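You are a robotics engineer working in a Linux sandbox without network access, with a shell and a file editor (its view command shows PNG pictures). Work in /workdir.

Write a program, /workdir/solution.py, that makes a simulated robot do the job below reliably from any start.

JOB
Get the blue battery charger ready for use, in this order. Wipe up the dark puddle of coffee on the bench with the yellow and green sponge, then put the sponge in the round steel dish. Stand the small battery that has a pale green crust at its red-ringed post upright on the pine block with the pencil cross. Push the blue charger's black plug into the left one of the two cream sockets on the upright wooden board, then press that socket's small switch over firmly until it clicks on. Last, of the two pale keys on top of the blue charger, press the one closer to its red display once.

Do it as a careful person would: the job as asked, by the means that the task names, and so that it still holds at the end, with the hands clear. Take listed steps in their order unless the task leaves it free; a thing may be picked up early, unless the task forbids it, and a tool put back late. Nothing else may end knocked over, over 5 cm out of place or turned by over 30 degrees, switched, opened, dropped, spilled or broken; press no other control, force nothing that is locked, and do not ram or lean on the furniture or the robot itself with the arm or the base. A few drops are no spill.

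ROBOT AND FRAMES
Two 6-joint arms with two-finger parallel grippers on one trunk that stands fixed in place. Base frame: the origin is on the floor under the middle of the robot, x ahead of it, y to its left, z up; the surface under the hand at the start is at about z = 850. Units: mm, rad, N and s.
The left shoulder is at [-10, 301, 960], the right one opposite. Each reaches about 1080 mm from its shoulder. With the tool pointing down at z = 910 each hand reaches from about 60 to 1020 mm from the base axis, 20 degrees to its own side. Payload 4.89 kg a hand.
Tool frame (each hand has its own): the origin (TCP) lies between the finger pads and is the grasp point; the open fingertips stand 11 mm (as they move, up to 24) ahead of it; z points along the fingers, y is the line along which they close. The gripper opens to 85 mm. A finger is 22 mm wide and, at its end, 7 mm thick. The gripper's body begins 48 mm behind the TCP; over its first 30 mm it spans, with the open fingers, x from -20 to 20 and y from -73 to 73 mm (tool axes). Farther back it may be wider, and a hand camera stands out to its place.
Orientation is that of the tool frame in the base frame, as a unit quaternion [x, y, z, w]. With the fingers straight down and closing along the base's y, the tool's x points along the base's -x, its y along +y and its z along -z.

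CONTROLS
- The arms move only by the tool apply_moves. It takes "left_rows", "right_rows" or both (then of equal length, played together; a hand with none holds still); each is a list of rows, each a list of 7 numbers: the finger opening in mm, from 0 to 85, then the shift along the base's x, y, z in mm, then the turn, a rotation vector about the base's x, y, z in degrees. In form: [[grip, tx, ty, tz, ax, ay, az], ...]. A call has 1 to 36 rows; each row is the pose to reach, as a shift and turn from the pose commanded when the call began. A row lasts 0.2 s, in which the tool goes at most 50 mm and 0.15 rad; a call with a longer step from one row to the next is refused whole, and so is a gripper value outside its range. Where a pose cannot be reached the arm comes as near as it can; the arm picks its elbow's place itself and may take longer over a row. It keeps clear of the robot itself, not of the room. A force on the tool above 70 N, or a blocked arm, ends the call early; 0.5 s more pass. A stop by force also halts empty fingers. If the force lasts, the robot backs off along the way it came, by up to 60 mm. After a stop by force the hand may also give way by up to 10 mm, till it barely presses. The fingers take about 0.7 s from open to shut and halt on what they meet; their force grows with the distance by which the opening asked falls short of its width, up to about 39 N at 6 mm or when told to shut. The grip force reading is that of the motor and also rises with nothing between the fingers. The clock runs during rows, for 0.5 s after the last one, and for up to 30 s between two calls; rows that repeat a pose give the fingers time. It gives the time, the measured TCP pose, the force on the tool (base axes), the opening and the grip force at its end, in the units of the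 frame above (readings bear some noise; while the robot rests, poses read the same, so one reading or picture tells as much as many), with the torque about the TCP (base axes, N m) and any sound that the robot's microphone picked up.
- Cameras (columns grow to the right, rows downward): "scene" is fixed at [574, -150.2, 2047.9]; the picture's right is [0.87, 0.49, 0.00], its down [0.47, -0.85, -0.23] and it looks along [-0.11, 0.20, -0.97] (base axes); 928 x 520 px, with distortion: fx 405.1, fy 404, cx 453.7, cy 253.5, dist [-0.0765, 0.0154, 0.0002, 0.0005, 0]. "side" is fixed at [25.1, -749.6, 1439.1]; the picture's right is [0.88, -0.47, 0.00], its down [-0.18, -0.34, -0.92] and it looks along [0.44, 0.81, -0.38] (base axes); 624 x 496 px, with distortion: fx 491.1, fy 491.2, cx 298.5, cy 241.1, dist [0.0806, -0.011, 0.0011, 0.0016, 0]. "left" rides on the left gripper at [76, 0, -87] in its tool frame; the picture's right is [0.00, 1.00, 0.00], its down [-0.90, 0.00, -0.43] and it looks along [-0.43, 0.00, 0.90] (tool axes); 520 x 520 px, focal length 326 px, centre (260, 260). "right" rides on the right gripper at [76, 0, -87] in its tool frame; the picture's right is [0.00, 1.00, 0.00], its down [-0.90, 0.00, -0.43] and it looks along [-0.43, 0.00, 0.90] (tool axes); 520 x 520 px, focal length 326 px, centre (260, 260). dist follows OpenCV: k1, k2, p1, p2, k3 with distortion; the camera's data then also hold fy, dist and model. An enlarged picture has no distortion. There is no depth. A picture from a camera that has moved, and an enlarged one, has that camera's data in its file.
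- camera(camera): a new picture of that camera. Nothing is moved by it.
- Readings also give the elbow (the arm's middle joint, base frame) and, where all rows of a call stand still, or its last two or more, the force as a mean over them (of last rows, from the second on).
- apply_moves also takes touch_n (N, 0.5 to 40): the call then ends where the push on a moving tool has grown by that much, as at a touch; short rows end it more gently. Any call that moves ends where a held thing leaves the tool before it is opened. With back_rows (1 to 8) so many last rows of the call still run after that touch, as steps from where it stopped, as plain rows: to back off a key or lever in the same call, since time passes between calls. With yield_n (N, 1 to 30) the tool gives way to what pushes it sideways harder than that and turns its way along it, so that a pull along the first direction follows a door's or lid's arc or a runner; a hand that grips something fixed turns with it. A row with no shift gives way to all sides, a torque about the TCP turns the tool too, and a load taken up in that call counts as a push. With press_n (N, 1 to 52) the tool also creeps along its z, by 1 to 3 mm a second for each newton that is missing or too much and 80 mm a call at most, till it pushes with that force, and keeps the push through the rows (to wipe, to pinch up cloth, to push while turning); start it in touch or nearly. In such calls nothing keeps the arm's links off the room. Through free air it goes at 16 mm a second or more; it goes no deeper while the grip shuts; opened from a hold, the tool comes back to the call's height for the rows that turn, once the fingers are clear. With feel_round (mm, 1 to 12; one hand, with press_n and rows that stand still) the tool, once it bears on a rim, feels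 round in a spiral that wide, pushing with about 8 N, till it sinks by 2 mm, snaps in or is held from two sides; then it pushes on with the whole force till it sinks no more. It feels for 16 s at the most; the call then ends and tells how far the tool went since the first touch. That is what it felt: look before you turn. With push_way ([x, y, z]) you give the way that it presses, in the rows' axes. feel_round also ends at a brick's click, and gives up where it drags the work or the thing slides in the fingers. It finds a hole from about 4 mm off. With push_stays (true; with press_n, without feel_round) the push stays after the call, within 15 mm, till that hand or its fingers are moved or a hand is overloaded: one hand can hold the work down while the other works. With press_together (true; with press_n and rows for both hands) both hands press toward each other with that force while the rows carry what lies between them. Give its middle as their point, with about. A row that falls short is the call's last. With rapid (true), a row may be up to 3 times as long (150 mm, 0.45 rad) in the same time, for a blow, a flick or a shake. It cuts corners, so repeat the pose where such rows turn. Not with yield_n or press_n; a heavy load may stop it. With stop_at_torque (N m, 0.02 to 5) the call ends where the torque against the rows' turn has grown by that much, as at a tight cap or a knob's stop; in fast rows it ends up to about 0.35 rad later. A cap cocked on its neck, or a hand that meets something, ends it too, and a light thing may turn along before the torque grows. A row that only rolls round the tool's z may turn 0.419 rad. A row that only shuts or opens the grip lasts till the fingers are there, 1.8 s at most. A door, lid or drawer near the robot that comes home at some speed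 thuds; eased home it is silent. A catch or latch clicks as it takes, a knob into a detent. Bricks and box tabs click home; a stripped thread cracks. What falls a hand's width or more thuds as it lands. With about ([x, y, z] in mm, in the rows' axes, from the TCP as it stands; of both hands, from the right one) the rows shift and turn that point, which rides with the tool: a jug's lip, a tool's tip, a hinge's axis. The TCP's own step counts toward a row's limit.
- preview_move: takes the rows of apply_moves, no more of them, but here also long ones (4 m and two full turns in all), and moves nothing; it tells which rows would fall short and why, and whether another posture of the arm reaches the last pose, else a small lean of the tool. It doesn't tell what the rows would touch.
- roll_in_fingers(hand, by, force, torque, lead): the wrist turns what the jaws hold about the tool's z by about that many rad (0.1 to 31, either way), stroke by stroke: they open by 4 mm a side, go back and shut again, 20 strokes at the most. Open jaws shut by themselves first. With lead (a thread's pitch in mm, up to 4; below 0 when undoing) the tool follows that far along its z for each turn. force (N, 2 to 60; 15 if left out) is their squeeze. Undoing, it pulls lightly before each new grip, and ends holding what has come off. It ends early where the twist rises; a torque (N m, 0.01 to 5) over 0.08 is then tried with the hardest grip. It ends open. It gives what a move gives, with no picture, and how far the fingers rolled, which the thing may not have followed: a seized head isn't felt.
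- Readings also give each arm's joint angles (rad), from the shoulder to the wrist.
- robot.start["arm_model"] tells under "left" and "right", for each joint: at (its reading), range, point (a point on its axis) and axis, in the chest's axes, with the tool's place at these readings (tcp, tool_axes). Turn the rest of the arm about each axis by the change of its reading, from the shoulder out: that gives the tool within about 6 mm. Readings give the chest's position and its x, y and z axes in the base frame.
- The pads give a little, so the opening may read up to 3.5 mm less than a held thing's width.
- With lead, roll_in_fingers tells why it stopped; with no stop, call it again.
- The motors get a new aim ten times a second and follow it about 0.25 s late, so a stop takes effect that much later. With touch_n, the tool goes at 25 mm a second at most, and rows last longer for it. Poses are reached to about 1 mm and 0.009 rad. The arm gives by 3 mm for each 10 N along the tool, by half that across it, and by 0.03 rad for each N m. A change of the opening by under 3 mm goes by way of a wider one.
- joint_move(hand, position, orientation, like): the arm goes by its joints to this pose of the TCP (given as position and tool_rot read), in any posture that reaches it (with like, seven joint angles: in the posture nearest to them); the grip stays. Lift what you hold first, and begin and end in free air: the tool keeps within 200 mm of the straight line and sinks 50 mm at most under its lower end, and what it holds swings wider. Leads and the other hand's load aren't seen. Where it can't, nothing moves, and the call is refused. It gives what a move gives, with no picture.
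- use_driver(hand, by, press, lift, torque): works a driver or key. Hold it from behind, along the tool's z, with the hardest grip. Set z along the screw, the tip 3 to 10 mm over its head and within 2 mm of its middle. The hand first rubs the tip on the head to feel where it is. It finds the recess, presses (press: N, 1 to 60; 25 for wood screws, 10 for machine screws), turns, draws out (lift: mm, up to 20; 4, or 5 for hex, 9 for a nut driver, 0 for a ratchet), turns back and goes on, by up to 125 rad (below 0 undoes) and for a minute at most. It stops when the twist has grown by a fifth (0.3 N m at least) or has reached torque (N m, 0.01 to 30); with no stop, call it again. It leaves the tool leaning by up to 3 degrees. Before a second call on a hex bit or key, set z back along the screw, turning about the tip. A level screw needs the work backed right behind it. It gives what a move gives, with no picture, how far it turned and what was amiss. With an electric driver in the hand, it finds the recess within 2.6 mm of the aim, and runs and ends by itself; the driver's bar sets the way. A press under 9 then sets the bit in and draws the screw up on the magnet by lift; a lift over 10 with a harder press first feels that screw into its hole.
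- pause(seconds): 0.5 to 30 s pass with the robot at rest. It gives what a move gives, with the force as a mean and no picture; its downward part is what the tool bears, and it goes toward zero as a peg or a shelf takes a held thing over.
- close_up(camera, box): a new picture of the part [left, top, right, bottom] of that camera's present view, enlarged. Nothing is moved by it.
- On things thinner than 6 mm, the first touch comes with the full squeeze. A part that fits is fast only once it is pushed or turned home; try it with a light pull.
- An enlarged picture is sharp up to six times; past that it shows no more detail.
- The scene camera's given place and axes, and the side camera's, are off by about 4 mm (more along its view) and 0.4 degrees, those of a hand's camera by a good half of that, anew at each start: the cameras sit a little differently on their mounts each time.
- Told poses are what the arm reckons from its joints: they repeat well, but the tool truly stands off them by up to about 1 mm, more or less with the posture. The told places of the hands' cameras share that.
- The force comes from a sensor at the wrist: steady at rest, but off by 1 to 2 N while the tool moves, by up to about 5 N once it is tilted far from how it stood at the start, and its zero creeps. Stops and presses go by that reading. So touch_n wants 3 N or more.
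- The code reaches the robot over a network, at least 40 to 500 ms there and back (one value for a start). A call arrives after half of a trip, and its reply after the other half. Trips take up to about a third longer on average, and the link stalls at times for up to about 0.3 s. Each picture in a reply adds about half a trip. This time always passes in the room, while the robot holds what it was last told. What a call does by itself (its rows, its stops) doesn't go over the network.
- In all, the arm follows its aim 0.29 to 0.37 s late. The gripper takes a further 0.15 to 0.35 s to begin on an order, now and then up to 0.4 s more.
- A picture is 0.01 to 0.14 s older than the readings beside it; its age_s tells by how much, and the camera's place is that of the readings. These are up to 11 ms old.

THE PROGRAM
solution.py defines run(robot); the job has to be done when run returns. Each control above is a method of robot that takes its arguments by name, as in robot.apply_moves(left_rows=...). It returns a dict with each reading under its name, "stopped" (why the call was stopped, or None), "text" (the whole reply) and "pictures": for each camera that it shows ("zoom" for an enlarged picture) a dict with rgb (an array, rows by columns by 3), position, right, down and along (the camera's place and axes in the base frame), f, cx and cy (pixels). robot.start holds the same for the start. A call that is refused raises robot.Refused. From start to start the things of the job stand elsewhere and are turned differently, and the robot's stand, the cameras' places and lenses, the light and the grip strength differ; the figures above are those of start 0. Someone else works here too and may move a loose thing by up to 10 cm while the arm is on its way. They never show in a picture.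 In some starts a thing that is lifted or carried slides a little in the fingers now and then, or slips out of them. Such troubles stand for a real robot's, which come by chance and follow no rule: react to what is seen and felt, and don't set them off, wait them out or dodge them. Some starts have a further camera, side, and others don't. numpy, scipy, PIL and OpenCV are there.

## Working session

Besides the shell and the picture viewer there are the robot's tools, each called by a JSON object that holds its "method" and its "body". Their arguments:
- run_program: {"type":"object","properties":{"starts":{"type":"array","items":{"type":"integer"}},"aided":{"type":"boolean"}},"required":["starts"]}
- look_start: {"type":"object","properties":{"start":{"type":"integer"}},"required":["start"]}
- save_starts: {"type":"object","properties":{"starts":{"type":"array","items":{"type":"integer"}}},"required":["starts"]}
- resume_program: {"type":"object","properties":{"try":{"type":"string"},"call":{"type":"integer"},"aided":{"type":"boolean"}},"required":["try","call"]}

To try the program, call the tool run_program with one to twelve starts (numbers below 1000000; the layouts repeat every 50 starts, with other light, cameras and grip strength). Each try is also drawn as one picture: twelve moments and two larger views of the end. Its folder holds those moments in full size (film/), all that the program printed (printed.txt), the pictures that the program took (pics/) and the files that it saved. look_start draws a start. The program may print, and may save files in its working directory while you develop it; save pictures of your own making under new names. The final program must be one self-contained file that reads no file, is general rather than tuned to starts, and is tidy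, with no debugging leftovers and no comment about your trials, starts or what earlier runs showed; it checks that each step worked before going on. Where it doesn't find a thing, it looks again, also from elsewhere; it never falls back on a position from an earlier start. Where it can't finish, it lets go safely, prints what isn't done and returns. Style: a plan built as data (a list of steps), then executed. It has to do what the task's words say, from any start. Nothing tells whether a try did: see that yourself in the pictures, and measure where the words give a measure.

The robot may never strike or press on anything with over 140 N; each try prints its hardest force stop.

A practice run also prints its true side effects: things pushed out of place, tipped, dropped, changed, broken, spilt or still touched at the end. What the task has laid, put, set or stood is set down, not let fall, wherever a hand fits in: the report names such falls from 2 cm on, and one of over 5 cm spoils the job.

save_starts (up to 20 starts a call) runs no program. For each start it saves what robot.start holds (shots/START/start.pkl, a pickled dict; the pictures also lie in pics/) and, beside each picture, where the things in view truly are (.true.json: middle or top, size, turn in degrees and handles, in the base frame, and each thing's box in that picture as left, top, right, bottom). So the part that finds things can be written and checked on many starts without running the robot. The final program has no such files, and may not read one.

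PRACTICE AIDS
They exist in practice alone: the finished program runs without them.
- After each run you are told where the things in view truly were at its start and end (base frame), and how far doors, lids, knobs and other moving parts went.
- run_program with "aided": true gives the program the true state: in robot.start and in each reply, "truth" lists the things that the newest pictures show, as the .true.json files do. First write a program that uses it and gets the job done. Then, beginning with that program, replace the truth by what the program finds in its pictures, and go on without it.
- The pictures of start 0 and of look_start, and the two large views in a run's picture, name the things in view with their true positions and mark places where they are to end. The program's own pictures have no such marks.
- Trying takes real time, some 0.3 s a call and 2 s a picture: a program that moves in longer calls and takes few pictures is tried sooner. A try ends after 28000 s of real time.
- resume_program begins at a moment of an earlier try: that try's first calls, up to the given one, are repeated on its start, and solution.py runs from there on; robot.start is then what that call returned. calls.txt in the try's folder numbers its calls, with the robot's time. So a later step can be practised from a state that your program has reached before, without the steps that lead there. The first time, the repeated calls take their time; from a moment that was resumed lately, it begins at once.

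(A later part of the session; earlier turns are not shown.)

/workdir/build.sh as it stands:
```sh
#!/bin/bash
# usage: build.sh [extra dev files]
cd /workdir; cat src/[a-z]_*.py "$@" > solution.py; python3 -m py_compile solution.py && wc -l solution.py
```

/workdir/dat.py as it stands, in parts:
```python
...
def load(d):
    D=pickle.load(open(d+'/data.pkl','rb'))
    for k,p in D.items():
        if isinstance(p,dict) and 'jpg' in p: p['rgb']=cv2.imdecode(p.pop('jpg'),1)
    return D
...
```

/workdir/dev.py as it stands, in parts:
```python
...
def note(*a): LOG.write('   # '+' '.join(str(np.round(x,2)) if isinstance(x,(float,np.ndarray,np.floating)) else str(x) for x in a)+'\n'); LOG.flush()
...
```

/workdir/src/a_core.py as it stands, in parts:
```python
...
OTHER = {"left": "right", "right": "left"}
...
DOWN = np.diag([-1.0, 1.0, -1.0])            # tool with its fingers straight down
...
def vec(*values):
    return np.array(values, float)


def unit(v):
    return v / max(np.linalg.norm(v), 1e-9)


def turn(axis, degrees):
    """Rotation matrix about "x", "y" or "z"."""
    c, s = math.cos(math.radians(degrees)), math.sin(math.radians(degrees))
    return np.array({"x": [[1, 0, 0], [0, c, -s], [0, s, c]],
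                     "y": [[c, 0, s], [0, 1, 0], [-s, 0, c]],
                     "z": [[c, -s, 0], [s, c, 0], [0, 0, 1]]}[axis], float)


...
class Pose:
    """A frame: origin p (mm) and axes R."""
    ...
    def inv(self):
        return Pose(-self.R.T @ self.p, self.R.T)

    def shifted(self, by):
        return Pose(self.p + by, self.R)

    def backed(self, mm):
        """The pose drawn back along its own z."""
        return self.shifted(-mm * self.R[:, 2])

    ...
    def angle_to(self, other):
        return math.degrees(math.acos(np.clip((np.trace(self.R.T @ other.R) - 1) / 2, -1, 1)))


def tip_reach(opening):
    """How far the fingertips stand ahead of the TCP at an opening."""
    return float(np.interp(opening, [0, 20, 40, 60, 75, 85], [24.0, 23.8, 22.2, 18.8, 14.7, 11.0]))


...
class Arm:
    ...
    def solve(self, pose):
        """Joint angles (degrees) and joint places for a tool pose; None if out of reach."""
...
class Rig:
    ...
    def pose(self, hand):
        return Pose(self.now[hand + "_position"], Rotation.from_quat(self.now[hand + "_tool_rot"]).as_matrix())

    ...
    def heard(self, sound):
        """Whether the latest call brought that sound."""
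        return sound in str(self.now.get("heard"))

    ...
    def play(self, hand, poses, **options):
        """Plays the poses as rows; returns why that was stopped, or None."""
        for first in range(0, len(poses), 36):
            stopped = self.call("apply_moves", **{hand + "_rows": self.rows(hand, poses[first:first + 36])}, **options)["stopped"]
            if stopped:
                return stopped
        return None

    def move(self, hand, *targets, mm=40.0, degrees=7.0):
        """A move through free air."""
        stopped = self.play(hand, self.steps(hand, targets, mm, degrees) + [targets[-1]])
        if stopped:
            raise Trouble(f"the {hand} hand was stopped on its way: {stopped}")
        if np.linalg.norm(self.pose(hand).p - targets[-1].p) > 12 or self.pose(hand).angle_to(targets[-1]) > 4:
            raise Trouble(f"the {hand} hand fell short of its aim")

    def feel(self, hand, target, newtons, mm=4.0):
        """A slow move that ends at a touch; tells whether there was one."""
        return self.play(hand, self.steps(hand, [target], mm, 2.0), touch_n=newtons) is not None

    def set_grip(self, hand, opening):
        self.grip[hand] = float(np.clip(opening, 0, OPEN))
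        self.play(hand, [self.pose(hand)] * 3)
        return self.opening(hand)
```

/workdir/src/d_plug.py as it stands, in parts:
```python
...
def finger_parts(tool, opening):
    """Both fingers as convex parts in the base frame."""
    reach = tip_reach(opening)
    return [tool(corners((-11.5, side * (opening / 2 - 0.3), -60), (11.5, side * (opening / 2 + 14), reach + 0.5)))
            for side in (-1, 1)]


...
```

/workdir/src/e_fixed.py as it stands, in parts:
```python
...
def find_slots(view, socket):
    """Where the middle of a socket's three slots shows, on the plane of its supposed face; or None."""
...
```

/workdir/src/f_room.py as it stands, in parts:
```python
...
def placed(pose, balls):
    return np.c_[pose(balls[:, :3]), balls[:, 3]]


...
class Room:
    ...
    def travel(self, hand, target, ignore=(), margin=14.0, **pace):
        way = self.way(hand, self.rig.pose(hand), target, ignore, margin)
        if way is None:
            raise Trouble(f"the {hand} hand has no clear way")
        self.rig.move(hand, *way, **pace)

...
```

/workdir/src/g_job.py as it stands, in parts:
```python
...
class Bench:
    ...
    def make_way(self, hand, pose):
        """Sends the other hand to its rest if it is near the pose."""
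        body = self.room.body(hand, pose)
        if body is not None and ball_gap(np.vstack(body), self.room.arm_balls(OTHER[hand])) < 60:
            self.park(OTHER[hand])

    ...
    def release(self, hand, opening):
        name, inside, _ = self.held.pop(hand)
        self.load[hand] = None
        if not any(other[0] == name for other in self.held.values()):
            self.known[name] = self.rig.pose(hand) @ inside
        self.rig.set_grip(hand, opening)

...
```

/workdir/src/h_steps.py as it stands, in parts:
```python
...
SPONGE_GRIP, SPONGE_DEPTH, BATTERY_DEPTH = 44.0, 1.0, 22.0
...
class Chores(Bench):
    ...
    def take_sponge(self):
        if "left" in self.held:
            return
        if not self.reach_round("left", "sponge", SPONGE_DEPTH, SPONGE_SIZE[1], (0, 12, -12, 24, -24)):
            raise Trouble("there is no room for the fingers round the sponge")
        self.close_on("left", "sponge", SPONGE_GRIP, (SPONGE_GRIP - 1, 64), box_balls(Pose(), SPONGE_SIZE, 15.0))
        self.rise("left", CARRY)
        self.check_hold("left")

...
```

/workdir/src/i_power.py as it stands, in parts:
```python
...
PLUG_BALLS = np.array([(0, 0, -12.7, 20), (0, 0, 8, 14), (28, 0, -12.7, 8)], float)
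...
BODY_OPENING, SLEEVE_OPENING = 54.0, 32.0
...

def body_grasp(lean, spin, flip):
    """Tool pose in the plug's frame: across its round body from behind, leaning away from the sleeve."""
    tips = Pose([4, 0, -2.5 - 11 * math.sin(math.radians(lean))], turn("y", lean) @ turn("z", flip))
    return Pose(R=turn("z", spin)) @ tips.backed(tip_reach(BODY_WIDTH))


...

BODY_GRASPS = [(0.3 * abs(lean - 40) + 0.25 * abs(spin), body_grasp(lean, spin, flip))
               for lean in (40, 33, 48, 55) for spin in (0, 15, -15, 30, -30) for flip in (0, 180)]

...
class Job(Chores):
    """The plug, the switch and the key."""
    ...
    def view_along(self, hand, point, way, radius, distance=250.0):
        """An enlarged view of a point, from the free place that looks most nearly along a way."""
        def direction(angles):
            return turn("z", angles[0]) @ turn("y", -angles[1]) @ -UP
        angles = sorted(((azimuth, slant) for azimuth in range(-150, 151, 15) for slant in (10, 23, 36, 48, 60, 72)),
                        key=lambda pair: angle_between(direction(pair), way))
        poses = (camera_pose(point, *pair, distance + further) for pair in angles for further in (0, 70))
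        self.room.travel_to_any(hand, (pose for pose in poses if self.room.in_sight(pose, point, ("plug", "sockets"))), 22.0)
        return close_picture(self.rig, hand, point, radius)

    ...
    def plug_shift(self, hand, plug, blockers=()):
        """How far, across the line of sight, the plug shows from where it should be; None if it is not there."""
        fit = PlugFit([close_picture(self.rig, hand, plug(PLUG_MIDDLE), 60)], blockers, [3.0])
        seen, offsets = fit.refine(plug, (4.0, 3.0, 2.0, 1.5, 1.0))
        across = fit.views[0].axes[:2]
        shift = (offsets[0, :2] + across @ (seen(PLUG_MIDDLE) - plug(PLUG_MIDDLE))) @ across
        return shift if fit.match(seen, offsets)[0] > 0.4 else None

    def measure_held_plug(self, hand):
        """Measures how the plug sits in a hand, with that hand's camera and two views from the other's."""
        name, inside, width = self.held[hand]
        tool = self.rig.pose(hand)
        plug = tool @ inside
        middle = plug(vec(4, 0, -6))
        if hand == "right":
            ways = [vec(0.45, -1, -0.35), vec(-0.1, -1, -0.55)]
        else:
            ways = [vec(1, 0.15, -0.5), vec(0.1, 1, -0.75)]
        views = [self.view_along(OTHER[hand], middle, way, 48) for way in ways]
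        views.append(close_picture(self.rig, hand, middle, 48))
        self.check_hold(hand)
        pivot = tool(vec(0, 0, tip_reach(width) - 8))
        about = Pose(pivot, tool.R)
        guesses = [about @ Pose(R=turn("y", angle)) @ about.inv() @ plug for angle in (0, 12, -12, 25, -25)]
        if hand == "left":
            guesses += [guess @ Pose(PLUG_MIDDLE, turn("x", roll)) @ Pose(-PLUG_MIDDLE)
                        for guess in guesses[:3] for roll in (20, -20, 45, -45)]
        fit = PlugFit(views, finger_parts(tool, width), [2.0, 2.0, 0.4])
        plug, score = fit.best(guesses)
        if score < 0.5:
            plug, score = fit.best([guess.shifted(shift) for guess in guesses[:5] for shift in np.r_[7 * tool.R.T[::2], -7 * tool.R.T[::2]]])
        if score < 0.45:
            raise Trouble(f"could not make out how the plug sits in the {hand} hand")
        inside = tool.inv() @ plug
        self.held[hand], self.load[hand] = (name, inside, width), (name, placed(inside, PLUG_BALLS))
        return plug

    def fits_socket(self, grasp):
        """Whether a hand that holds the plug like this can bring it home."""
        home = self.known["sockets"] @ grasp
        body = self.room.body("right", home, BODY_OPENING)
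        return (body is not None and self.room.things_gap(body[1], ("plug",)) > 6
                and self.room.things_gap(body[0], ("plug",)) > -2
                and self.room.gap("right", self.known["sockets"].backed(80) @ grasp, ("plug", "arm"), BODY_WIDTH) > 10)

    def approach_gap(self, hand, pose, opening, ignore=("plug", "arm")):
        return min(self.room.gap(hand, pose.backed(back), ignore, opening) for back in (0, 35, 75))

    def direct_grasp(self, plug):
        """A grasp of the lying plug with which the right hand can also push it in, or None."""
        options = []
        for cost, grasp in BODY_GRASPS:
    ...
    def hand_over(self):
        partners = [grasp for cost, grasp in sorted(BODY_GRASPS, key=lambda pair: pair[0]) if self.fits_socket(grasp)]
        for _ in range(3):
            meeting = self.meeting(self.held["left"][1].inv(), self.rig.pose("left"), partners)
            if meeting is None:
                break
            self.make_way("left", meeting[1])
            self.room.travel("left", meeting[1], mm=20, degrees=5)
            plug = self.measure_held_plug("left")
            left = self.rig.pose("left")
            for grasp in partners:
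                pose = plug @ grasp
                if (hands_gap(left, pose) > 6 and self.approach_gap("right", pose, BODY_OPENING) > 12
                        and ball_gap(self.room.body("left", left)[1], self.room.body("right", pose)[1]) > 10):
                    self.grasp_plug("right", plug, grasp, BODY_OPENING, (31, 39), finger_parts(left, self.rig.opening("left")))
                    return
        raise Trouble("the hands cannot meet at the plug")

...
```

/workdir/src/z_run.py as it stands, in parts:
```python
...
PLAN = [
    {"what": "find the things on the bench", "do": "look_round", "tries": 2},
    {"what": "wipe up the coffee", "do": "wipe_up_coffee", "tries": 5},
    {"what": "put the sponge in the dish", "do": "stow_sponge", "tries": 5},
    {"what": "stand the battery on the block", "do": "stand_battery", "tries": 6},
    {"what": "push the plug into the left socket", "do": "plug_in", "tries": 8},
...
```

```bash
cd /workdir
python3 - <<'E'
def sub(f,a,b,n=1):
    s=open(f).read(); assert s.count(a)>=1,(f,a); open(f,'w').write(s.replace(a,b,n))
f='src/i_power.py'
sub(f,'''def body_grasp(lean, spin, flip):
    """Tool pose in the plug's frame: across its round body from behind, leaning away from the sleeve."""
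    tips = Pose([4, 0, -2.5 - 11''','''def body_grasp(lean, spin, flip, beyond):
    """Tool pose in the plug's frame: across its body from behind, leaning away from the sleeve, the tips beyond its face."""
    tips = Pose([4, 0, beyond - 11''')
sub(f,'''BODY_GRASPS = [(0.3 * abs(lean - 40) + 0.25 * abs(spin), body_grasp(lean, spin, flip))
               for lean in (40, 33, 48, 55) for spin in (0, 15, -15, 30, -30) for flip in (0, 180)]''','''BODY_GRASPS = [(0.3 * abs(lean - 40) + 0.25 * abs(spin) + 2 * (3.5 - beyond), body_grasp(lean, spin, flip, beyond))
               for beyond in (3.5, 0.0) for lean in (40, 33, 48, 55) for spin in (0, 15, -15, 30, -30) for flip in (0, 180)]''')
sub(f,'''"""Whether a hand that holds the plug like this can bring it home."""
        home = self.known["sockets"] @ grasp''','''"""Whether a hand that holds the plug like this can bring it nearly home."""
        home = self.known["sockets"].backed(6) @ grasp''')
sub(f,"(10, 23, 36, 48, 60, 72))","(10, 23, 36, 48, 60, 72, 82))")
sub(f,'''            ways = [vec(0.45, -1, -0.35), vec(-0.1, -1, -0.55)]
        else:
            ways = [vec(1, 0.15, -0.5), vec(0.1, 1, -0.75)]
        views = [self.view_along(OTHER[hand], middle, way, 48) for way in ways]
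''','''            ways = [vec(1, -0.9, -0.15), vec(0.55, -1, -0.15), vec(0, -1, -0.4)]
            views = [self.view_along("left", middle + [14, 0, 0], way, 60) for way in ways]
        else:
            views = [self.view_along("right", middle, way, 48) for way in (vec(1, 0.15, -0.5), vec(0.1, 1, -0.75))]
''')
sub(f,"[2.0, 2.0, 0.4])","[2.0] * (len(views) - 1) + [0.4])")
sub(f,'''        self.held[hand], self.load[hand] = (name, inside, width), (name, placed(inside, PLUG_BALLS))
        return plug
''','''        self.held[hand], self.load[hand] = (name, inside, width), (name, placed(inside, PLUG_BALLS))
        for view, offset in zip(views, fit.offsets):
            view.at -= offset[:2] @ view.axes[:2]
        return plug, views

    def slots_by_plug(self, views):
        """The socket's frame, set right by views whose errors the plug in them has shown."""
        socket = self.known["sockets"]
        weight, pull = np.diag(vec(1.5, 0.6, 1.2) ** -2), np.zeros(3)
        for view in views:
            point = find_slots(view, socket)
            if point is not None and np.linalg.norm(point - socket.p) < 9:
                ray = unit(point - view.at)
                across = (np.eye(3) - np.outer(ray, ray)) / 0.35 ** 2
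                weight, pull = weight + across, pull + across @ (point - socket.p)
        return socket.shifted(np.linalg.solve(weight, pull))
''')
sub(f,'plug = self.measure_held_plug("left")','plug, _ = self.measure_held_plug("left")')
f='src/h_steps.py'
sub(f,'(SPONGE_GRIP - 1, 64)','(30, 64)')
E
cat > exp1.py <<'E'

PLAN[1:]=[PLAN[4]]; PLAN[1]['tries']=2
def exp_insert(self):
    rig=self.rig; socket = self.known["sockets"]
    for _ in range(2):
        before = self.held["right"][1]
        stage = socket.backed(46) @ before.inv()
        self.make_way("right", stage)
        if _==0: self.room.travel("right", socket.backed(80) @ before.inv(), mm=20, degrees=5)
        rig.move("right", stage, mm=10, degrees=3)
        plug, views = self.measure_held_plug("right")
        if before.angle_to(self.held["right"][1]) < 5: break
    aim=self.slots_by_plug(views[:2]); note('AIM',aim.p-socket.p, aim.p)
    grasp = self.held["right"][1].inv()
    def at():
        b=aim.inv()((rig.pose("right") @ grasp.inv()).p); return vec(b[2]+16.7,b[1],-b[0])
    def probe(dy,dz,limit,goal):
        base=aim.shifted(vec(0,dy,dz)); rig.move("right", base.backed(16.7+5) @ grasp, mm=5); out=[]
        F0=None; d=-5
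        for k in range(16):
            d=min(at()[0]+(2.0 if abs(at()[0]-0.5)>2.5 else 1.3),goal+0.5)
            rig.play("right",[base.backed(16.7-d) @ grasp]); b=at(); F=np.array(rig.now['right_contact_force'])
            if F0 is None: F0=F
            F=F-F0; out.append(f"{b[0]:.1f}({b[1]:+.1f},{b[2]:+.1f}){-F[0]:.0f}"+(f"[{F[1]:.0f},{F[2]:.0f}]" if np.hypot(F[1],F[2])>2.5 else ''))
            if -F[0]>(limit if b[0]<4 else 20) or b[0]>goal: break
        note('PROBE',dy,dz,' '.join(out[1:]))
        return b[0]>min(goal,4)
    def out():
        rig.move("right", rig.pose("right").shifted(vec(-at()[0]-8,0,0)), mm=3)
    hit=None
    for dy,dz in ((0,0),(0,-.8),(0,.8),(-.8,0),(.8,0),(-.8,-.8),(.8,.8),(.8,-.8),(-.8,.8),(0,-1.6),(0,1.6)):
        ok=probe(dy,dz,9,4.5); out()
        if ok: hit=(dy,dz); break
    if hit:
        for dy,dz in ((.7,0),(-.7,0),(0,.7),(0,-.7)):
            probe(hit[0]+dy,hit[1]+dz,9,4.5); out()
    plug, views = self.measure_held_plug("right") if not rig.move("right", aim.backed(46) @ grasp, mm=10) else 0
    aim2=self.slots_by_plug(views[:2]); note('AIM2',aim2.p-aim.p); aim=aim2; grasp = self.held["right"][1].inv()
    if not (hit and probe(*hit,9,12)):
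        if hit: out()
        rig.move("right", aim.backed(18.5) @ grasp, mm=5)
        rig.play("right", [rig.pose("right")] * 3, press_n=16.0, push_way=[1, 0, 0], feel_round=2.0); note('FELT',at())
    self.view_along("left", aim(vec(0,0,-15)), vec(0,-1,-0.3), 50)
    sh=self.plug_shift("left", rig.pose("right")@grasp.inv(), finger_parts(rig.pose("right"),35)); note('SHIFT',sh,at())
    if at()[0]>6 and sh is not None and sh[0]>-5:
        self.release("right", BODY_OPENING); rig.move("right", rig.pose("right").backed(70), mm=12)
        note('SHIFT after',self.plug_shift("left", aim.backed(4)))
        back = Pose(aim(vec(-3, 0, -25)), turn("y", -60) @ DOWN).backed(tip_reach(0))
        self.room.travel("right", back.shifted([-45, 0, 0])); rig.set_grip("right", 0)
        rig.move("right", back.shifted([-18, 0, 0]), mm=10); rig.feel("right", back.shifted([8, 0, 0]), 4.0, mm=2.0); o=[]
        for k in range(18):
            rig.play("right",[Pose([rig.pose("right").p[0]+2.0,*back.p[1:]],back.R)]); F=rig.now['right_contact_force']
            o.append(f"{rig.pose('right').p[0]-back.p[0]:.1f}:{-F[0]:.0f}"+('SNAP' if rig.heard('snap') else ''))
            if rig.heard('snap') or F[0]<-55: break
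        note('HOME',' '.join(o))
        rig.move("right", back.shifted([-45, 0, 0]), mm=15); note('SHIFT home',self.plug_shift("left", aim))
    self.plug_home=True
Job.insert_plug=exp_insert
E
./build.sh dev.py exp1.py
```

```text
2109 solution.py
```

{"method": "run_program", "body": {"starts": [1,2,5,10,12,15], "aided": true}}

```text
start 1: the program ran to its end; ended at 199 s after 74 calls; force stops 0; side effects: sponge was laid on the spill, not wiped over it; picture: runs/013_start1/film.png
truly, at the start (base frame, mm): sponge middle [292.0, 88.0, 866.0]; steel parts dish middle [397.0, 247.0, 871.0], turned 4.0 degrees; gate battery middle [500.0, -292.0, 897.0], turned -120.0 degrees; marked pine block middle [334.0, -85.0, 867.0], turned 143.0 degrees; blue charger plug middle [499.0, -99.0, 871.0], turned -163.0 degrees; inner bench outlet middle [648.0, -300.0, 1003.0], turned -90.0 degrees; inner bench outlet switch middle [625.0, -295.0, 1033.0], turned to 0.0 degrees (shut 0.0, open 48.0); rate key middle [781.0, 224.0, 940.0], slid to -0.0 (shut 0.0, open 2.0); outer bench outlet switch middle [625.0, -395.0, 1033.0], turned to 0.0 degrees (shut 0.0, open 48.0); cartridge fuse middle [384.0, -295.0, 857.0], turned -105.0 degrees; cartridge fuse middle [384.0, -220.0, 857.0], turned -80.0 degrees; blue charger mains cord middle [593.0, 65.0, 882.0]; wood chip middle [543.0, -95.0, 852.0], turned -120.0 degrees; alarm battery middle [510.0, -550.0, 897.0], turned -98.0 degrees
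truly, at the end (base frame, mm): sponge middle [292.0, 88.0, 866.0]; steel parts dish middle [397.0, 247.0, 871.0], turned 4.0 degrees; gate battery middle [496.0, -286.0, 897.0], turned -107.0 degrees; marked pine block middle [334.0, -85.0, 867.0], turned 143.0 degrees; blue charger plug middle [495.0, -95.0, 872.0], turned -126.0 degrees; inner bench outlet middle [648.0, -300.0, 1003.0], turned -90.0 degrees; inner bench outlet switch middle [625.0, -295.0, 1033.0], turned to 0.0 degrees (shut 0.0, open 48.0); rate key middle [781.0, 224.0, 940.0], slid to -0.0 (shut 0.0, open 2.0); spray bottle trigger middle [275.0, -723.0, 1075.0], turned to -0.0 degrees (shut 0.0, open 20.0); outer bench outlet switch middle [625.0, -395.0, 1033.0], turned to 0.0 degrees (shut 0.0, open 48.0); alarm battery middle [510.0, -550.0, 897.0], turned -98.0 degrees; wire brush middle [400.0, -550.0, 870.0], turned -85.0 degrees; cartridge fuse middle [384.0, -295.0, 857.0], turned -105.0 degrees
truly, parts that move: inner bench outlet switch turns from 0 (shut) to 48 (open) degrees: 0 at the start, 0 to 0 on the way, 0 at the end; rate key slides from 0 (shut) to 2 (open) mm: -0 at the start, -0 to -0 on the way, -0 at the end; outer bench outlet switch turns from 0 (shut) to 48 (open) degrees: 0 at the start, 0 to 0 on the way, 0 at the end; blue charger red clamp lever turns from 0 (shut) to 28 (open) degrees: -0 at the start, -0 to -0 on the way, -0 at the end; blue charger black clamp lever turns from 0 (shut) to 28 (open) degrees: -0 at the start, -0 to -0 on the way, -0 at the end; spray bottle trigger turns from 0 (shut) to 20 (open) degrees: -0 at the start, -0 to -0 on the way, -0 at the end
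Trying to push the plug into the left socket: the right hand was stopped on its way: stopped in row 2 (right hand): the arm was blocked (forearm on something outside); the commanded pose is now the measured one.
Trying to push the plug into the left socket: the right hand has no clear way.
Not done: push the plug into the left socket.

start 2: the program ran to its end; ended at 91 s after 38 calls; force stops 0; side effects: sponge was laid on the spill, not wiped over it; picture: runs/013_start2/film.png
truly, at the start (base frame, mm): sponge middle [388.0, 167.0, 866.0]; steel parts dish middle [297.0, 355.0, 871.0], turned -24.0 degrees; gate battery middle [510.0, -270.0, 897.0], turned -119.0 degrees; marked pine block middle [396.0, -12.0, 867.0], turned -141.0 degrees; blue charger plug middle [554.0, -91.0, 871.0], turned 135.0 degrees; inner bench outlet middle [648.0, -250.0, 1003.0], turned -90.0 degrees; inner bench outlet switch middle [625.0, -245.0, 1033.0], turned to 0.0 degrees (shut 0.0, open 48.0); rate key middle [781.0, 274.0, 940.0], slid to -0.0 (shut 0.0, open 2.0); outer bench outlet switch middle [625.0, -345.0, 1033.0], turned to 0.0 degrees (shut 0.0, open 48.0); cartridge fuse middle [384.0, -170.0, 857.0], turned -80.0 degrees; cartridge fuse middle [384.0, -245.0, 857.0], turned -105.0 degrees; wood chip middle [543.0, -45.0, 852.0], turned -120.0 degrees
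truly, at the end (base frame, mm): sponge middle [388.0, 167.0, 866.0]; steel parts dish middle [297.0, 355.0, 871.0], turned -24.0 degrees; gate battery middle [510.0, -270.0, 897.0], turned -119.0 degrees; marked pine block middle [396.0, -12.0, 867.0], turned -141.0 degrees; blue charger plug middle [555.0, -92.0, 871.0], turned 135.0 degrees; inner bench outlet middle [648.0, -250.0, 1003.0], turned -90.0 degrees; inner bench outlet switch middle [625.0, -245.0, 1033.0], turned to 0.0 degrees (shut 0.0, open 48.0); rate key middle [781.0, 274.0, 940.0], slid to -0.0 (shut 0.0, open 2.0); outer bench outlet switch middle [625.0, -345.0, 1033.0], turned to 0.0 degrees (shut 0.0, open 48.0); wire brush middle [400.0, -500.0, 870.0], turned -85.0 degrees; alarm battery middle [510.0, -500.0, 897.0], turned -98.0 degrees; degreaser spray middle [275.0, -710.0, 985.0], turned -90.0 degrees; cartridge fuse middle [384.0, -245.0, 857.0], turned -105.0 degrees
truly, parts that move: inner bench outlet switch turns from 0 (shut) to 48 (open) degrees: 0 at the start, 0 to 0 on the way, 0 at the end; rate key slides from 0 (shut) to 2 (open) mm: -0 at the start, -0 to -0 on the way, -0 at the end; outer bench outlet switch turns from 0 (shut) to 48 (open) degrees: 0 at the start, 0 to 0 on the way, 0 at the end; blue charger red clamp lever turns from 0 (shut) to 28 (open) degrees: -0 at the start, -0 to -0 on the way, -0 at the end; blue charger black clamp lever turns from 0 (shut) to 28 (open) degrees: -0 at the start, -0 to -0 on the way, -0 at the end
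Trying to push the plug into the left socket: the right hand has no clear way.
Trying to push the plug into the left socket: the right hand has no clear way.
Not done: push the plug into the left socket.

start 5: the program ran to its end; ended at 250 s after 162 calls; force stops 0; side effects: sponge was laid on the spill, not wiped over it; picture: runs/013_start5/film.png
truly, at the start (base frame, mm): sponge middle [314.0, 263.0, 866.0]; steel parts dish middle [338.0, 556.0, 871.0], turned -62.0 degrees; gate battery middle [495.0, -240.0, 897.0], turned -87.0 degrees; marked pine block middle [301.0, 17.0, 867.0], turned -16.0 degrees; blue charger plug middle [552.0, 73.0, 869.0], turned -62.0 degrees; inner bench outlet middle [648.0, -200.0, 1003.0], turned -90.0 degrees; inner bench outlet switch middle [625.0, -195.0, 1033.0], turned to 0.0 degrees (shut 0.0, open 48.0); rate key middle [781.0, 324.0, 940.0], slid to -0.0 (shut 0.0, open 2.0); outer bench outlet switch middle [625.0, -295.0, 1033.0], turned to 0.0 degrees (shut 0.0, open 48.0); cartridge fuse middle [384.0, -120.0, 857.0], turned -80.0 degrees; cartridge fuse middle [384.0, -195.0, 857.0], turned -105.0 degrees
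truly, at the end (base frame, mm): sponge middle [314.0, 263.0, 866.0]; steel parts dish middle [338.0, 556.0, 871.0], turned -62.0 degrees; gate battery middle [495.0, -240.0, 897.0], turned -87.0 degrees; marked pine block middle [301.0, 17.0, 867.0], turned -16.0 degrees; blue charger plug middle [626.0, -200.0, 979.0], turned -91.0 degrees; inner bench outlet middle [648.0, -200.0, 1003.0], turned -90.0 degrees; inner bench outlet switch middle [625.0, -195.0, 1033.0], turned to 0.0 degrees (shut 0.0, open 48.0); rate key middle [781.0, 324.0, 940.0], slid to -0.0 (shut 0.0, open 2.0); outer bench outlet switch middle [625.0, -295.0, 1033.0], turned to 0.0 degrees (shut 0.0, open 48.0); blue charger mains cord middle [699.0, -68.0, 880.0]; cartridge fuse middle [384.0, -195.0, 857.0], turned -105.0 degrees; cartridge fuse middle [384.0, -120.0, 857.0], turned -80.0 degrees; wood chip middle [543.0, 5.0, 852.0], turned -120.0 degrees; blue charger red clamp lever middle [736.0, -23.0, 859.0], turned to -0.0 degrees (shut 0.0, open 28.0); blue charger red clamp middle [757.0, -42.0, 861.0], turned 17.0 degrees; blue charger red lead middle [769.0, 12.0, 891.0]
truly, parts that move: inner bench outlet switch turns from 0 (shut) to 48 (open) degrees: 0 at the start, 0 to 0 on the way, 0 at the end; rate key slides from 0 (shut) to 2 (open) mm: -0 at the start, -0 to -0 on the way, -0 at the end; outer bench outlet switch turns from 0 (shut) to 48 (open) degrees: 0 at the start, 0 to 0 on the way, 0 at the end; blue charger red clamp lever turns from 0 (shut) to 28 (open) degrees: -0 at the start, -0 to -0 on the way, -0 at the end; blue charger black clamp lever turns from 0 (shut) to 28 (open) degrees: -0 at the start, -0 to -0 on the way, -0 at the end; start key slides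 from 0 (shut) to 2 (open) mm: -0 at the start, -0 to -0 on the way, -0 at the end; spray bottle trigger turns from 0 (shut) to 20 (open) degrees: -0 at the start, -0 to -0 on the way, -0 at the end
The job is done.

start 10: the program ran to its end; ended at 123 s after 49 calls; force stops 0; side effects: sponge was laid on the spill, not wiped over it; picture: runs/013_start10/film.png
truly, at the start (base frame, mm): sponge middle [415.0, -68.0, 866.0]; steel parts dish middle [379.0, 413.0, 871.0], turned -84.0 degrees; gate battery middle [509.0, -325.0, 897.0], turned 126.0 degrees; marked pine block middle [278.0, -61.0, 867.0], turned -94.0 degrees; blue charger plug middle [536.0, -48.0, 873.0], turned -17.0 degrees; inner bench outlet middle [648.0, -300.0, 1003.0], turned -90.0 degrees; inner bench outlet switch middle [625.0, -295.0, 1033.0], turned to 0.0 degrees (shut 0.0, open 48.0); rate key middle [781.0, 224.0, 940.0], slid to -0.0 (shut 0.0, open 2.0); outer bench outlet switch middle [625.0, -395.0, 1033.0], turned to 0.0 degrees (shut 0.0, open 48.0)
truly, at the end (base frame, mm): sponge middle [415.0, -68.0, 866.0]; steel parts dish middle [379.0, 413.0, 871.0], turned -84.0 degrees; gate battery middle [509.0, -325.0, 897.0], turned 126.0 degrees; marked pine block middle [278.0, -61.0, 867.0], turned -94.0 degrees; blue charger plug middle [578.0, -108.0, 866.0], turned -60.0 degrees; inner bench outlet middle [648.0, -300.0, 1003.0], turned -90.0 degrees; inner bench outlet switch middle [625.0, -295.0, 1033.0], turned to 0.0 degrees (shut 0.0, open 48.0); rate key middle [781.0, 224.0, 940.0], slid to -0.0 (shut 0.0, open 2.0); spray bottle trigger middle [275.0, -723.0, 1075.0], turned to -0.0 degrees (shut 0.0, open 20.0); outer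 bench outlet switch middle [625.0, -395.0, 1033.0], turned to 0.0 degrees (shut 0.0, open 48.0); alarm battery middle [510.0, -550.0, 897.0], turned -98.0 degrees; wire brush middle [400.0, -550.0, 870.0], turned -85.0 degrees; cartridge fuse middle [384.0, -295.0, 857.0], turned -105.0 degrees
truly, parts that move: inner bench outlet switch turns from 0 (shut) to 48 (open) degrees: 0 at the start, 0 to 0 on the way, 0 at the end; rate key slides from 0 (shut) to 2 (open) mm: -0 at the start, -0 to -0 on the way, -0 at the end; outer bench outlet switch turns from 0 (shut) to 48 (open) degrees: 0 at the start, 0 to 0 on the way, 0 at the end; blue charger red clamp lever turns from 0 (shut) to 28 (open) degrees: -0 at the start, -0 to -0 on the way, -0 at the end; blue charger black clamp lever turns from 0 (shut) to 28 (open) degrees: -0 at the start, -0 to -0 on the way, -0 at the end; start key slides from 0 (shut) to 2 (open) mm: -0 at the start, -0 to -0 on the way, -0 at the end; spray bottle trigger turns from 0 (shut) to 20 (open) degrees: -0 at the start, -0 to -0 on the way, -0 at the end
Trying to push the plug into the left socket: the right hand was stopped on its way: stopped in row 15 (right hand): the arm was blocked (forearm on something outside); the commanded pose is now the measured one.
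Trying to push the plug into the left socket: the right hand has no clear way.
Not done: push the plug into the left socket.

start 12: the program ran to its end; ended at 204 s after 118 calls; force stops 0; side effects: blue plug is still touched; sponge was laid on the spill, not wiped over it; picture: runs/013_start12/film.png
truly, at the start (base frame, mm): sponge middle [317.0, 116.0, 866.0]; steel parts dish middle [530.0, 293.0, 871.0], turned 49.0 degrees; gate battery middle [506.0, -255.0, 897.0], turned 90.0 degrees; marked pine block middle [390.0, -21.0, 867.0], turned 177.0 degrees; blue charger plug middle [559.0, -10.0, 875.0], turned -91.0 degrees; inner bench outlet middle [698.0, -300.0, 1003.0], turned -90.0 degrees; inner bench outlet switch middle [675.0, -295.0, 1033.0], turned to 0.0 degrees (shut 0.0, open 48.0); rate key middle [831.0, 224.0, 940.0], slid to -0.0 (shut 0.0, open 2.0); cartridge fuse middle [434.0, -220.0, 857.0], turned -80.0 degrees
truly, at the end (base frame, mm): sponge middle [317.0, 116.0, 866.0]; steel parts dish middle [530.0, 293.0, 871.0], turned 49.0 degrees; gate battery middle [506.0, -255.0, 897.0], turned 90.0 degrees; marked pine block middle [390.0, -21.0, 867.0], turned 177.0 degrees; blue charger plug middle [657.0, -298.0, 980.0], turned -82.0 degrees; inner bench outlet middle [698.0, -300.0, 1003.0], turned -90.0 degrees; inner bench outlet switch middle [675.0, -295.0, 1033.0], turned to 0.0 degrees (shut 0.0, open 48.0); rate key middle [831.0, 224.0, 940.0], slid to -0.0 (shut 0.0, open 2.0); outer bench outlet switch middle [675.0, -395.0, 1033.0], turned to 0.0 degrees (shut 0.0, open 48.0); blue charger mains cord middle [741.0, -182.0, 904.0]; wood chip middle [593.0, -95.0, 852.0], turned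 -120.0 degrees; blue charger red clamp lever middle [786.0, -123.0, 859.0], turned to -0.0 degrees (shut 0.0, open 28.0); blue charger red clamp middle [807.0, -141.0, 861.0], turned 16.0 degrees; blue charger red lead middle [819.0, -88.0, 891.0]; cartridge fuse middle [434.0, -295.0, 857.0], turned -105.0 degrees; cartridge fuse middle [434.0, -220.0, 857.0], turned -80.0 degrees
truly, parts that move: inner bench outlet switch turns from 0 (shut) to 48 (open) degrees: 0 at the start, 0 to 0 on the way, 0 at the end; rate key slides from 0 (shut) to 2 (open) mm: -0 at the start, -0 to -0 on the way, -0 at the end; outer bench outlet switch turns from 0 (shut) to 48 (open) degrees: 0 at the start, 0 to 0 on the way, 0 at the end; blue charger red clamp lever turns from 0 (shut) to 28 (open) degrees: -0 at the start, -0 to -0 on the way, -0 at the end; blue charger black clamp lever turns from 0 (shut) to 28 (open) degrees: -0 at the start, -0 to -0 on the way, -0 at the end; start key slides from 0 (shut) to 2 (open) mm: -0 at the start, -0 to -0 on the way, -0 at the end; spray bottle trigger turns from 0 (shut) to 20 (open) degrees: -0 at the start, -0 to -0 on the way, -0 at the end
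The job is done.

start 15: the program ran to its end; ended at 266 s after 133 calls; force stops 0; side effects: sponge was laid on the spill, not wiped over it; picture: runs/013_start15/film.png
truly, at the start (base frame, mm): sponge middle [327.0, 192.0, 866.0]; steel parts dish middle [363.0, 520.0, 871.0], turned -176.0 degrees; gate battery middle [456.0, -201.0, 897.0], turned -88.0 degrees; marked pine block middle [324.0, 53.0, 867.0], turned 167.0 degrees; blue charger plug middle [531.0, 24.0, 870.0], turned -130.0 degrees; inner bench outlet middle [648.0, -200.0, 1003.0], turned -90.0 degrees; inner bench outlet switch middle [625.0, -195.0, 1033.0], turned to 0.0 degrees (shut 0.0, open 48.0); rate key middle [781.0, 324.0, 940.0], slid to -0.0 (shut 0.0, open 2.0); outer bench outlet switch middle [625.0, -295.0, 1033.0], turned to 0.0 degrees (shut 0.0, open 48.0); cartridge fuse middle [384.0, -120.0, 857.0], turned -80.0 degrees; cartridge fuse middle [384.0, -195.0, 857.0], turned -105.0 degrees
truly, at the end (base frame, mm): sponge middle [327.0, 192.0, 866.0]; steel parts dish middle [363.0, 520.0, 871.0], turned -176.0 degrees; gate battery middle [456.0, -201.0, 897.0], turned -88.0 degrees; marked pine block middle [324.0, 53.0, 867.0], turned 167.0 degrees; blue charger plug middle [626.0, -200.0, 978.0], turned -90.0 degrees; inner bench outlet middle [648.0, -200.0, 1003.0], turned -90.0 degrees; inner bench outlet switch middle [625.0, -195.0, 1033.0], turned to 0.0 degrees (shut 0.0, open 48.0); rate key middle [781.0, 324.0, 940.0], slid to -0.0 (shut 0.0, open 2.0); outer bench outlet switch middle [625.0, -295.0, 1033.0], turned to 0.0 degrees (shut 0.0, open 48.0); blue charger mains cord middle [697.0, -78.0, 899.0]; cartridge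 fuse middle [384.0, -195.0, 857.0], turned -105.0 degrees; cartridge fuse middle [384.0, -120.0, 857.0], turned -80.0 degrees; wood chip middle [547.0, -2.0, 852.0], turned -135.0 degrees; blue charger red clamp lever middle [736.0, -23.0, 859.0], turned to -0.0 degrees (shut 0.0, open 28.0); blue charger red clamp middle [757.0, -41.0, 861.0], turned 17.0 degrees; blue charger red lead middle [769.0, 13.0, 891.0]
truly, parts that move: inner bench outlet switch turns from 0 (shut) to 48 (open) degrees: 0 at the start, 0 to 0 on the way, 0 at the end; rate key slides from 0 (shut) to 2 (open) mm: -0 at the start, -0 to -0 on the way, -0 at the end; outer bench outlet switch turns from 0 (shut) to 48 (open) degrees: 0 at the start, 0 to 0 on the way, 0 at the end; blue charger red clamp lever turns from 0 (shut) to 28 (open) degrees: -0 at the start, -0 to -0 on the way, -0 at the end; blue charger black clamp lever turns from 0 (shut) to 28 (open) degrees: -0 at the start, -0 to -0 on the way, -0 at the end; spray bottle trigger turns from 0 (shut) to 20 (open) degrees: -0 at the start, -0 to -0 on the way, -0 at the end
The job is done.
```

```bash
cd /workdir; for s in 5 12 15; do echo == $s; grep "PROBE\|AIM\|SHIFT\|HOME\|FELT\|# fit" runs/013_start$s/log.txt | cut -c5-330; done; for s in 1 10 2; do echo == $s; grep -B4 -A1 "Trying" runs/013_start$s/log.txt | cut -c1-200 | head -14; done
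```

```text
== 5
 fit 0.76 [0.74 0.78 0.78] [555.72  80.35 868.78] z [-0.53  0.67 -0.52] x [-0.81 -0.58  0.08] vs first guess 121.61 [ -2.94  10.64 -21.4 ] off [0.97 0.46 1.01]
 fit 0.66 [0.72 0.62 0.44] [ 546.39   35.28 1011.35] z [ 0.69  0.09 -0.72] x [-0.49  0.79 -0.36] vs first guess 1.88 [ 0.94  0.48 -1.27] off [1.18 1.08 0.09]
 fit 0.79 [0.78 0.87 0.69] [ 584.65 -200.72  985.98] z [1.   0.03 0.  ] x [ 0.    0.02 -1.  ] vs first guess 2.02 [ 1.22  0.55 -1.33] off [1.17 1.12 1.18 0.07]
 AIM [ 2.3   0.57 -1.13] [ 632.82 -199.65  986.27]
 PROBE 0 0 -0.7(+0.0,-0.3)-0 -0.6(-0.0,+0.1)2 -0.6(+0.0,+0.1)6 -0.6(-0.1,+0.2)11
 PROBE 0 -0.8 -0.9(+0.5,-0.6)0 -0.2(-0.0,-0.7)3 -0.3(+0.0,-0.8)7 -0.2(+0.2,-0.7)9
 PROBE 0 0.8 -0.7(-0.1,+1.0)0 -0.4(+0.1,+0.6)3 -0.4(+0.0,+0.6)7 -0.3(+0.1,+0.6)11
 PROBE -0.8 0 -0.8(-0.9,+0.2)-1 -0.4(-1.0,+0.1)2 -0.4(-0.9,+0.0)6 -0.4(-0.9,+0.2)9
 PROBE 0.8 0 -1.3(+0.8,+0.1)0 -0.3(+0.6,-0.1)4 0.1(+0.3,-0.2)4 0.2(+0.8,+0.2)1 3.6(+0.6,-0.2)2 4.6(+0.6,-0.1)6[-3,-1]
 PROBE 1.5 0 -1.4(+1.0,+0.5)-0 -0.5(+1.0,+0.4)1 -0.3(+1.8,+0.1)6 -0.2(+1.8,-0.0)9
 PROBE 0.1 0 -1.1(+0.1,-0.3)0 -0.7(+0.2,-0.3)2 2.0(+0.2,+0.0)1 2.7(+0.2,+0.0)2[3,0] 3.7(+0.2,+0.1)4 4.3(+0.3,-0.1)6 4.3(+0.2,-0.1)6 4.6(+0.2,+0.1)6
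 PROBE 0.8 0.7 -0.6(+1.6,+1.4)1 -0.5(+0.5,+0.5)3 -0.5(+0.6,+0.4)6 -0.5(+0.6,+0.3)10
 PROBE 0.8 -0.7 -1.2(+0.5,-1.1)1 0.3(+0.6,-0.5)1 1.2(+0.7,-0.5)0 2.6(+0.7,-0.8)1 3.1(+0.6,-0.6)2 4.3(+0.4,-0.4)5[-4,1] 4.7(+0.4,-0.2)6[-4,2]
 fit 0.77 [0.78 0.87 0.62] [ 587.35 -199.73  985.21] z [ 1.   -0.02  0.01] x [ 0.01  0.   -1.  ] vs first guess 1.06 [ 0.5  -0.29 -0.18] off [1.08 1.23 1.64 0.08]
 AIM2 [ 0.21 -0.03  0.21]
 PROBE 0.8 0 -1.2(+0.8,-0.1)-0 -0.3(+0.8,+0.3)-0 -0.2(+0.9,-0.1)3 -0.2(+0.8,-0.2)6 -0.1(+0.9,-0.2)12
 FELT [11.5   0.18 -0.43]
 SHIFT [-1.91 -0.    0.04] [11.42  0.19 -0.39]
 SHIFT after [-3.47  0.11 -0.29]
 HOME -12.4:5 -11.6:10 -11.5:14 -11.2:18 -8.4:18 -6.8:20SNAP
 SHIFT home [-2.25  0.21 -0.62]
== 12
 fit 0.75 [0.77 0.79 0.57] [563.42  -7.91 870.14] z [-0.35  0.42 -0.84] x [-0.94 -0.15  0.32] vs first guess 150.99 [ -9.27   2.16 -20.37] off [0.6  0.43 0.48]
 fit 0.7 [0.75 0.53 0.72] [ 594.61  -65.37 1012.89] z [ 0.44 -0.1  -0.89] x [-0.48  0.82 -0.32] vs first guess 0.97 [-0.68 -0.3   1.05] off [0.73 0.99 0.09]
 fit 0.81 [0.82 0.86 0.69] [ 635.13 -300.53  986.05] z [ 1.   -0.    0.03] x [ 0.03  0.   -1.  ] vs first guess 1.84 [-0.02 -0.51 -0.64] off [2.13 1.84 2.13 0.24]
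 AIM [-2.87 -0.2  -0.16] [ 677.71 -300.25  986.8 ]
 PROBE 0 0 -1.8(-0.2,+0.0)-0 -0.6(-0.6,-0.5)0 0.8(+0.4,-0.4)0[-3,0] 1.7(-0.1,+0.1)0 3.2(-0.4,-0.2)2 4.4(-0.2,+0.0)4 4.8(-0.1,+0.0)6[-4,-0]
 PROBE 0.7 0 -0.3(+0.7,-0.1)-0 -0.2(+0.8,-0.2)3 -0.2(+0.8,-0.1)7 -0.2(+0.7,-0.2)10
 PROBE -0.7 0 -1.4(-0.4,-0.1)-0 0.3(-0.7,-0.1)-0 1.3(-0.9,+0.1)0 1.9(-0.9,-0.1)0 3.5(-0.4,-0.0)1 4.1(-0.4,-0.2)3 4.5(-0.4,-0.0)5 5.2(-0.4,-0.1)7[3,-0]
 PROBE 0 0.7 -0.4(-0.5,+0.9)0 -0.3(+0.4,+1.0)3 -0.2(+0.2,+0.9)6 -0.2(+0.4,+0.8)10
 PROBE 0 -0.7 -1.8(+0.5,-1.2)0 -0.2(-0.1,-0.7)2 -0.1(+0.1,-0.9)5 -0.0(+0.3,-0.6)8 -0.0(+0.0,-0.7)13
 fit 0.66 [0.69 0.77 0.42] [ 636.02 -301.78  985.06] z [ 0.99 -0.13 -0.07] x [-0.07  0.   -1.  ] vs first guess 8.47 [ 4.04 -1.41 -2.06] off [3.04 2.97 2.59 0.28]
 AIM2 [2.66 0.16 0.19]
 PROBE 0 0 -1.7(-0.0,+0.4)-0 -0.8(-0.8,-0.4)1 -0.7(+0.2,+0.3)6 -0.6(+0.2,+0.3)10
 FELT [-0.91  0.99  0.97]
 SHIFT None [-0.9   0.99  1.19]
== 15
 fit 0.75 [0.73 0.82 0.72] [536.85  27.01 867.52] z [-0.04  0.9  -0.43] x [-0.94  0.12  0.33] vs first guess 117.3 [  0.03  11.69 -20.56] off [1.23 0.17 1.05]
 fit 0.68 [0.76 0.58 0.47] [ 544.37   34.7  1010.61] z [ 0.68  0.1  -0.72] x [-0.49  0.8  -0.35] vs first guess 1.13 [ 0.53 -1.44 -1.32] off [1.19 1.71 0.08]
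 fit 0.77 [0.78 0.79 0.71] [ 583.59 -199.48  985.34] z [1.   0.03 0.  ] x [ 0.    0.02 -1.  ] vs first guess 1.86 [ 0.86  0.31 -1.25] off [0.73 0.53 0.65 0.08]
 AIM [ 1.23  0.28 -1.07] [ 630.31 -199.02  985.89]
 PROBE 0 0 -0.7(+0.1,+0.0)0 0.3(+0.4,-0.6)1 1.4(+0.6,+0.0)1 3.2(-0.1,-0.4)1 3.9(+0.2,-0.4)3[3,-1] 4.7(+0.1,-0.2)5[3,-1]
 PROBE 0.7 0 -1.0(+0.9,+0.4)0 -0.0(+0.9,-0.8)0 0.0(+0.9,-0.3)3 -0.0(+1.0,-0.1)7 0.1(+0.9,+0.2)10
 PROBE -0.7 0 -1.3(-0.8,+0.3)-0 -0.1(-0.6,+0.4)-0 0.2(-0.2,+0.0)3 0.3(-0.3,-0.1)6 0.3(-0.3,-0.1)9
 PROBE 0 0.7 -0.5(+0.2,+1.1)-0 0.1(+0.3,+0.4)1 0.9(+0.1,+0.3)1 2.6(+0.2,+1.1)1 3.4(+0.1,+0.9)2 4.4(+0.3,+1.1)5 4.7(+0.3,+1.0)5[3,-0]
 PROBE 0 -0.7 -0.9(-0.6,-0.8)0 0.1(-0.2,-1.1)2 -0.1(+0.5,-0.6)4 0.2(+0.5,-0.4)7 0.2(+0.4,-0.4)13
 fit 0.79 [0.81 0.81 0.66] [ 583.56 -199.7   985.92] z [ 1.   -0.03 -0.06] x [-0.06 -0.   -1.  ] vs first guess 4.08 [-1.25 -0.44 -0.2 ] off [0.65 0.27 1.3  0.05]
 AIM2 [-0.71 -0.32  0.21]
 PROBE 0 0 -1.0(-0.1,-0.1)-0 -0.2(+0.0,-0.1)1 -0.2(+0.0,-0.0)6 -0.2(+0.1,-0.0)9 -0.2(+0.1,+0.1)12
 FELT [11.41 -0.38 -0.45]
 SHIFT [ 1.61 -0.04  0.1 ] [11.43 -0.38 -0.41]
 SHIFT after [ 0.52  0.03 -0.1 ]
 HOME -8.1:4 -7.9:10 -7.7:16 -7.2:18 -4.9:18 -3.4:18SNAP
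 SHIFT home [ 1.11  0.15 -0.48]
== 1
   # fit 0.23 [0.28 0.11 0.13] [ 584.78 -303.6   993.92] z [ 0.89 -0.2   0.41] x [ 0.37 -0.22 -0.9 ] vs first guess 29.3 [ 1.74 -3.78  7.24] off [0.94 0.82 1.23 0.04]
   # fit 0.5 [0.5  0.51 0.46] [ 582.48 -300.19  984.9 ] z [ 0.8   0.   -0.61] x [-0.6   0.08 -0.79] vs first guess 36.84 [ 0.36 -0.37  5.16] off [0.35 0.15 0.34 0.03]
   # AIM [-0.46  0.16 -1.25] [ 630.32 -299.33  985.17]
63 t165.2 r [556.7, -300.8, 989.2] F[-1.1, 0.7, 2.8] T[0.15, 0.08, -0.01] o35.9/32.9  move < probe < exp_insert < plug_in STOP stopped in row 2 (right hand): the arm was blocked (forearm on something 
   # Trying to push the plug into the left socket: the right hand was stopped on its way: stopped in row 2 (right hand): the arm was blocked (forearm on something outside); the commanded pose is now t
64 t167.2 r [556.6, -300.9, 989.4] F[-2.1, 1.0, 2.6] T[0.14, 0.12, -0.06] o35.9/32.5 {'seconds': 1.0} recover  {'hardest press of base, trunk or arm so far': '76 N', 'stops so far': 1}
65 t168.9 l [591.2, -177.6, 1055.0] F[-0.3, 1.9, -3.0] T[-0.53, -0.03, 0.14] o85.1/0.0  set_grip < recover  {'hardest press of base, trunk or arm so far': '76 N', 'stops so far': 1}
   # Trying to push the plug into the left socket: the right hand has no clear way.
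   # STATE let_go call 65 t 168.9
== 10
36 pic left close_picture < view_along < measure_held_plug < exp_insert < plug_in
37 pic right close_picture < measure_held_plug < exp_insert < plug_in
   # fit 0.74 [0.84 0.51 0.6 ] [ 583.76 -302.15  981.31] z [ 0.7  -0.39 -0.6 ] x [-0.59  0.16 -0.79] vs first guess 45.62 [-0.67 -1.19 -2.75] off [0.69 0.67 0.43 0.07]
38 t89.8 r [559.1, -299.4, 988.1] F[-0.5, -1.7, 2.1] T[0.41, 0.53, 0.89] o36.0/31.8  move < exp_insert < plug_in STOP stopped in row 15 (right hand): the arm was blocked (forearm on something outside)
   # Trying to push the plug into the left socket: the right hand was stopped on its way: stopped in row 15 (right hand): the arm was blocked (forearm on something outside); the commanded pose is now 
39 t91.5 r [558.8, -299.0, 988.6] F[-0.6, -1.4, 1.6] T[0.41, 0.46, 0.87] o36.0/31.9 {'seconds': 1.0} recover  {'hardest press of base, trunk or arm so far': '38 N', 'stops so far': 1}
40 t93.1 l [591.6, -178.5, 1052.6] F[-0.1, -0.8, -1.2] T[-0.09, 0.0, 0.06] o85.2/0.0  set_grip < recover  {'hardest press of base, trunk or arm so far': '38 N', 'stops so far': 1}
   # Trying to push the plug into the left socket: the right hand has no clear way.
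   # STATE let_go call 40 t 93.1
== 2
25 t54.8 r [520.1, -100.1, 922.8] F[-2.0, 0.0, 0.3] T[-0.04, -0.21, -0.03] o54.5/0.1  move < grasp_plug < take_plug < g < plug_in  
26 t58.2 r [540.2, -95.7, 891.2] F[-2.0, -0.8, 0.4] T[0.06, -0.19, 0.03] o54.5/0.1 {'touch_n': 6.0} feel < grasp_plug < take_plug < g < plug_in  
27 t60.5 r [540.2, -95.7, 891.3] F[-1.7, -0.2, 0.6] T[0.0, -0.19, -0.02] o36.0/41.2  set_grip < close_on < grasp_plug < take_plug < g < plug_in  
28 t64.1 r [540.5, -95.8, 1026.5] F[-1.3, -0.5, -0.4] T[-0.01, -0.06, 0.0] o36.0/40.6  move < rise < take_plug < g < plug_in  
   # Trying to push the plug into the left socket: the right hand has no clear way.
29 t66.1 r [540.5, -95.8, 1026.3] F[-1.5, -0.4, -0.2] T[-0.02, -0.08, -0.01] o36.0/40.9 {'seconds': 1.0} recover  
30 t67.7 l [360.0, 439.5, 1260.8] F[0.1, 0.3, -0.4] T[-0.03, 0.03, 0.0] o85.1/0.0  set_grip < recover  
   # Trying to push the plug into the left socket: the right hand has no clear way.
   # STATE let_go call 30 t 67.7
```

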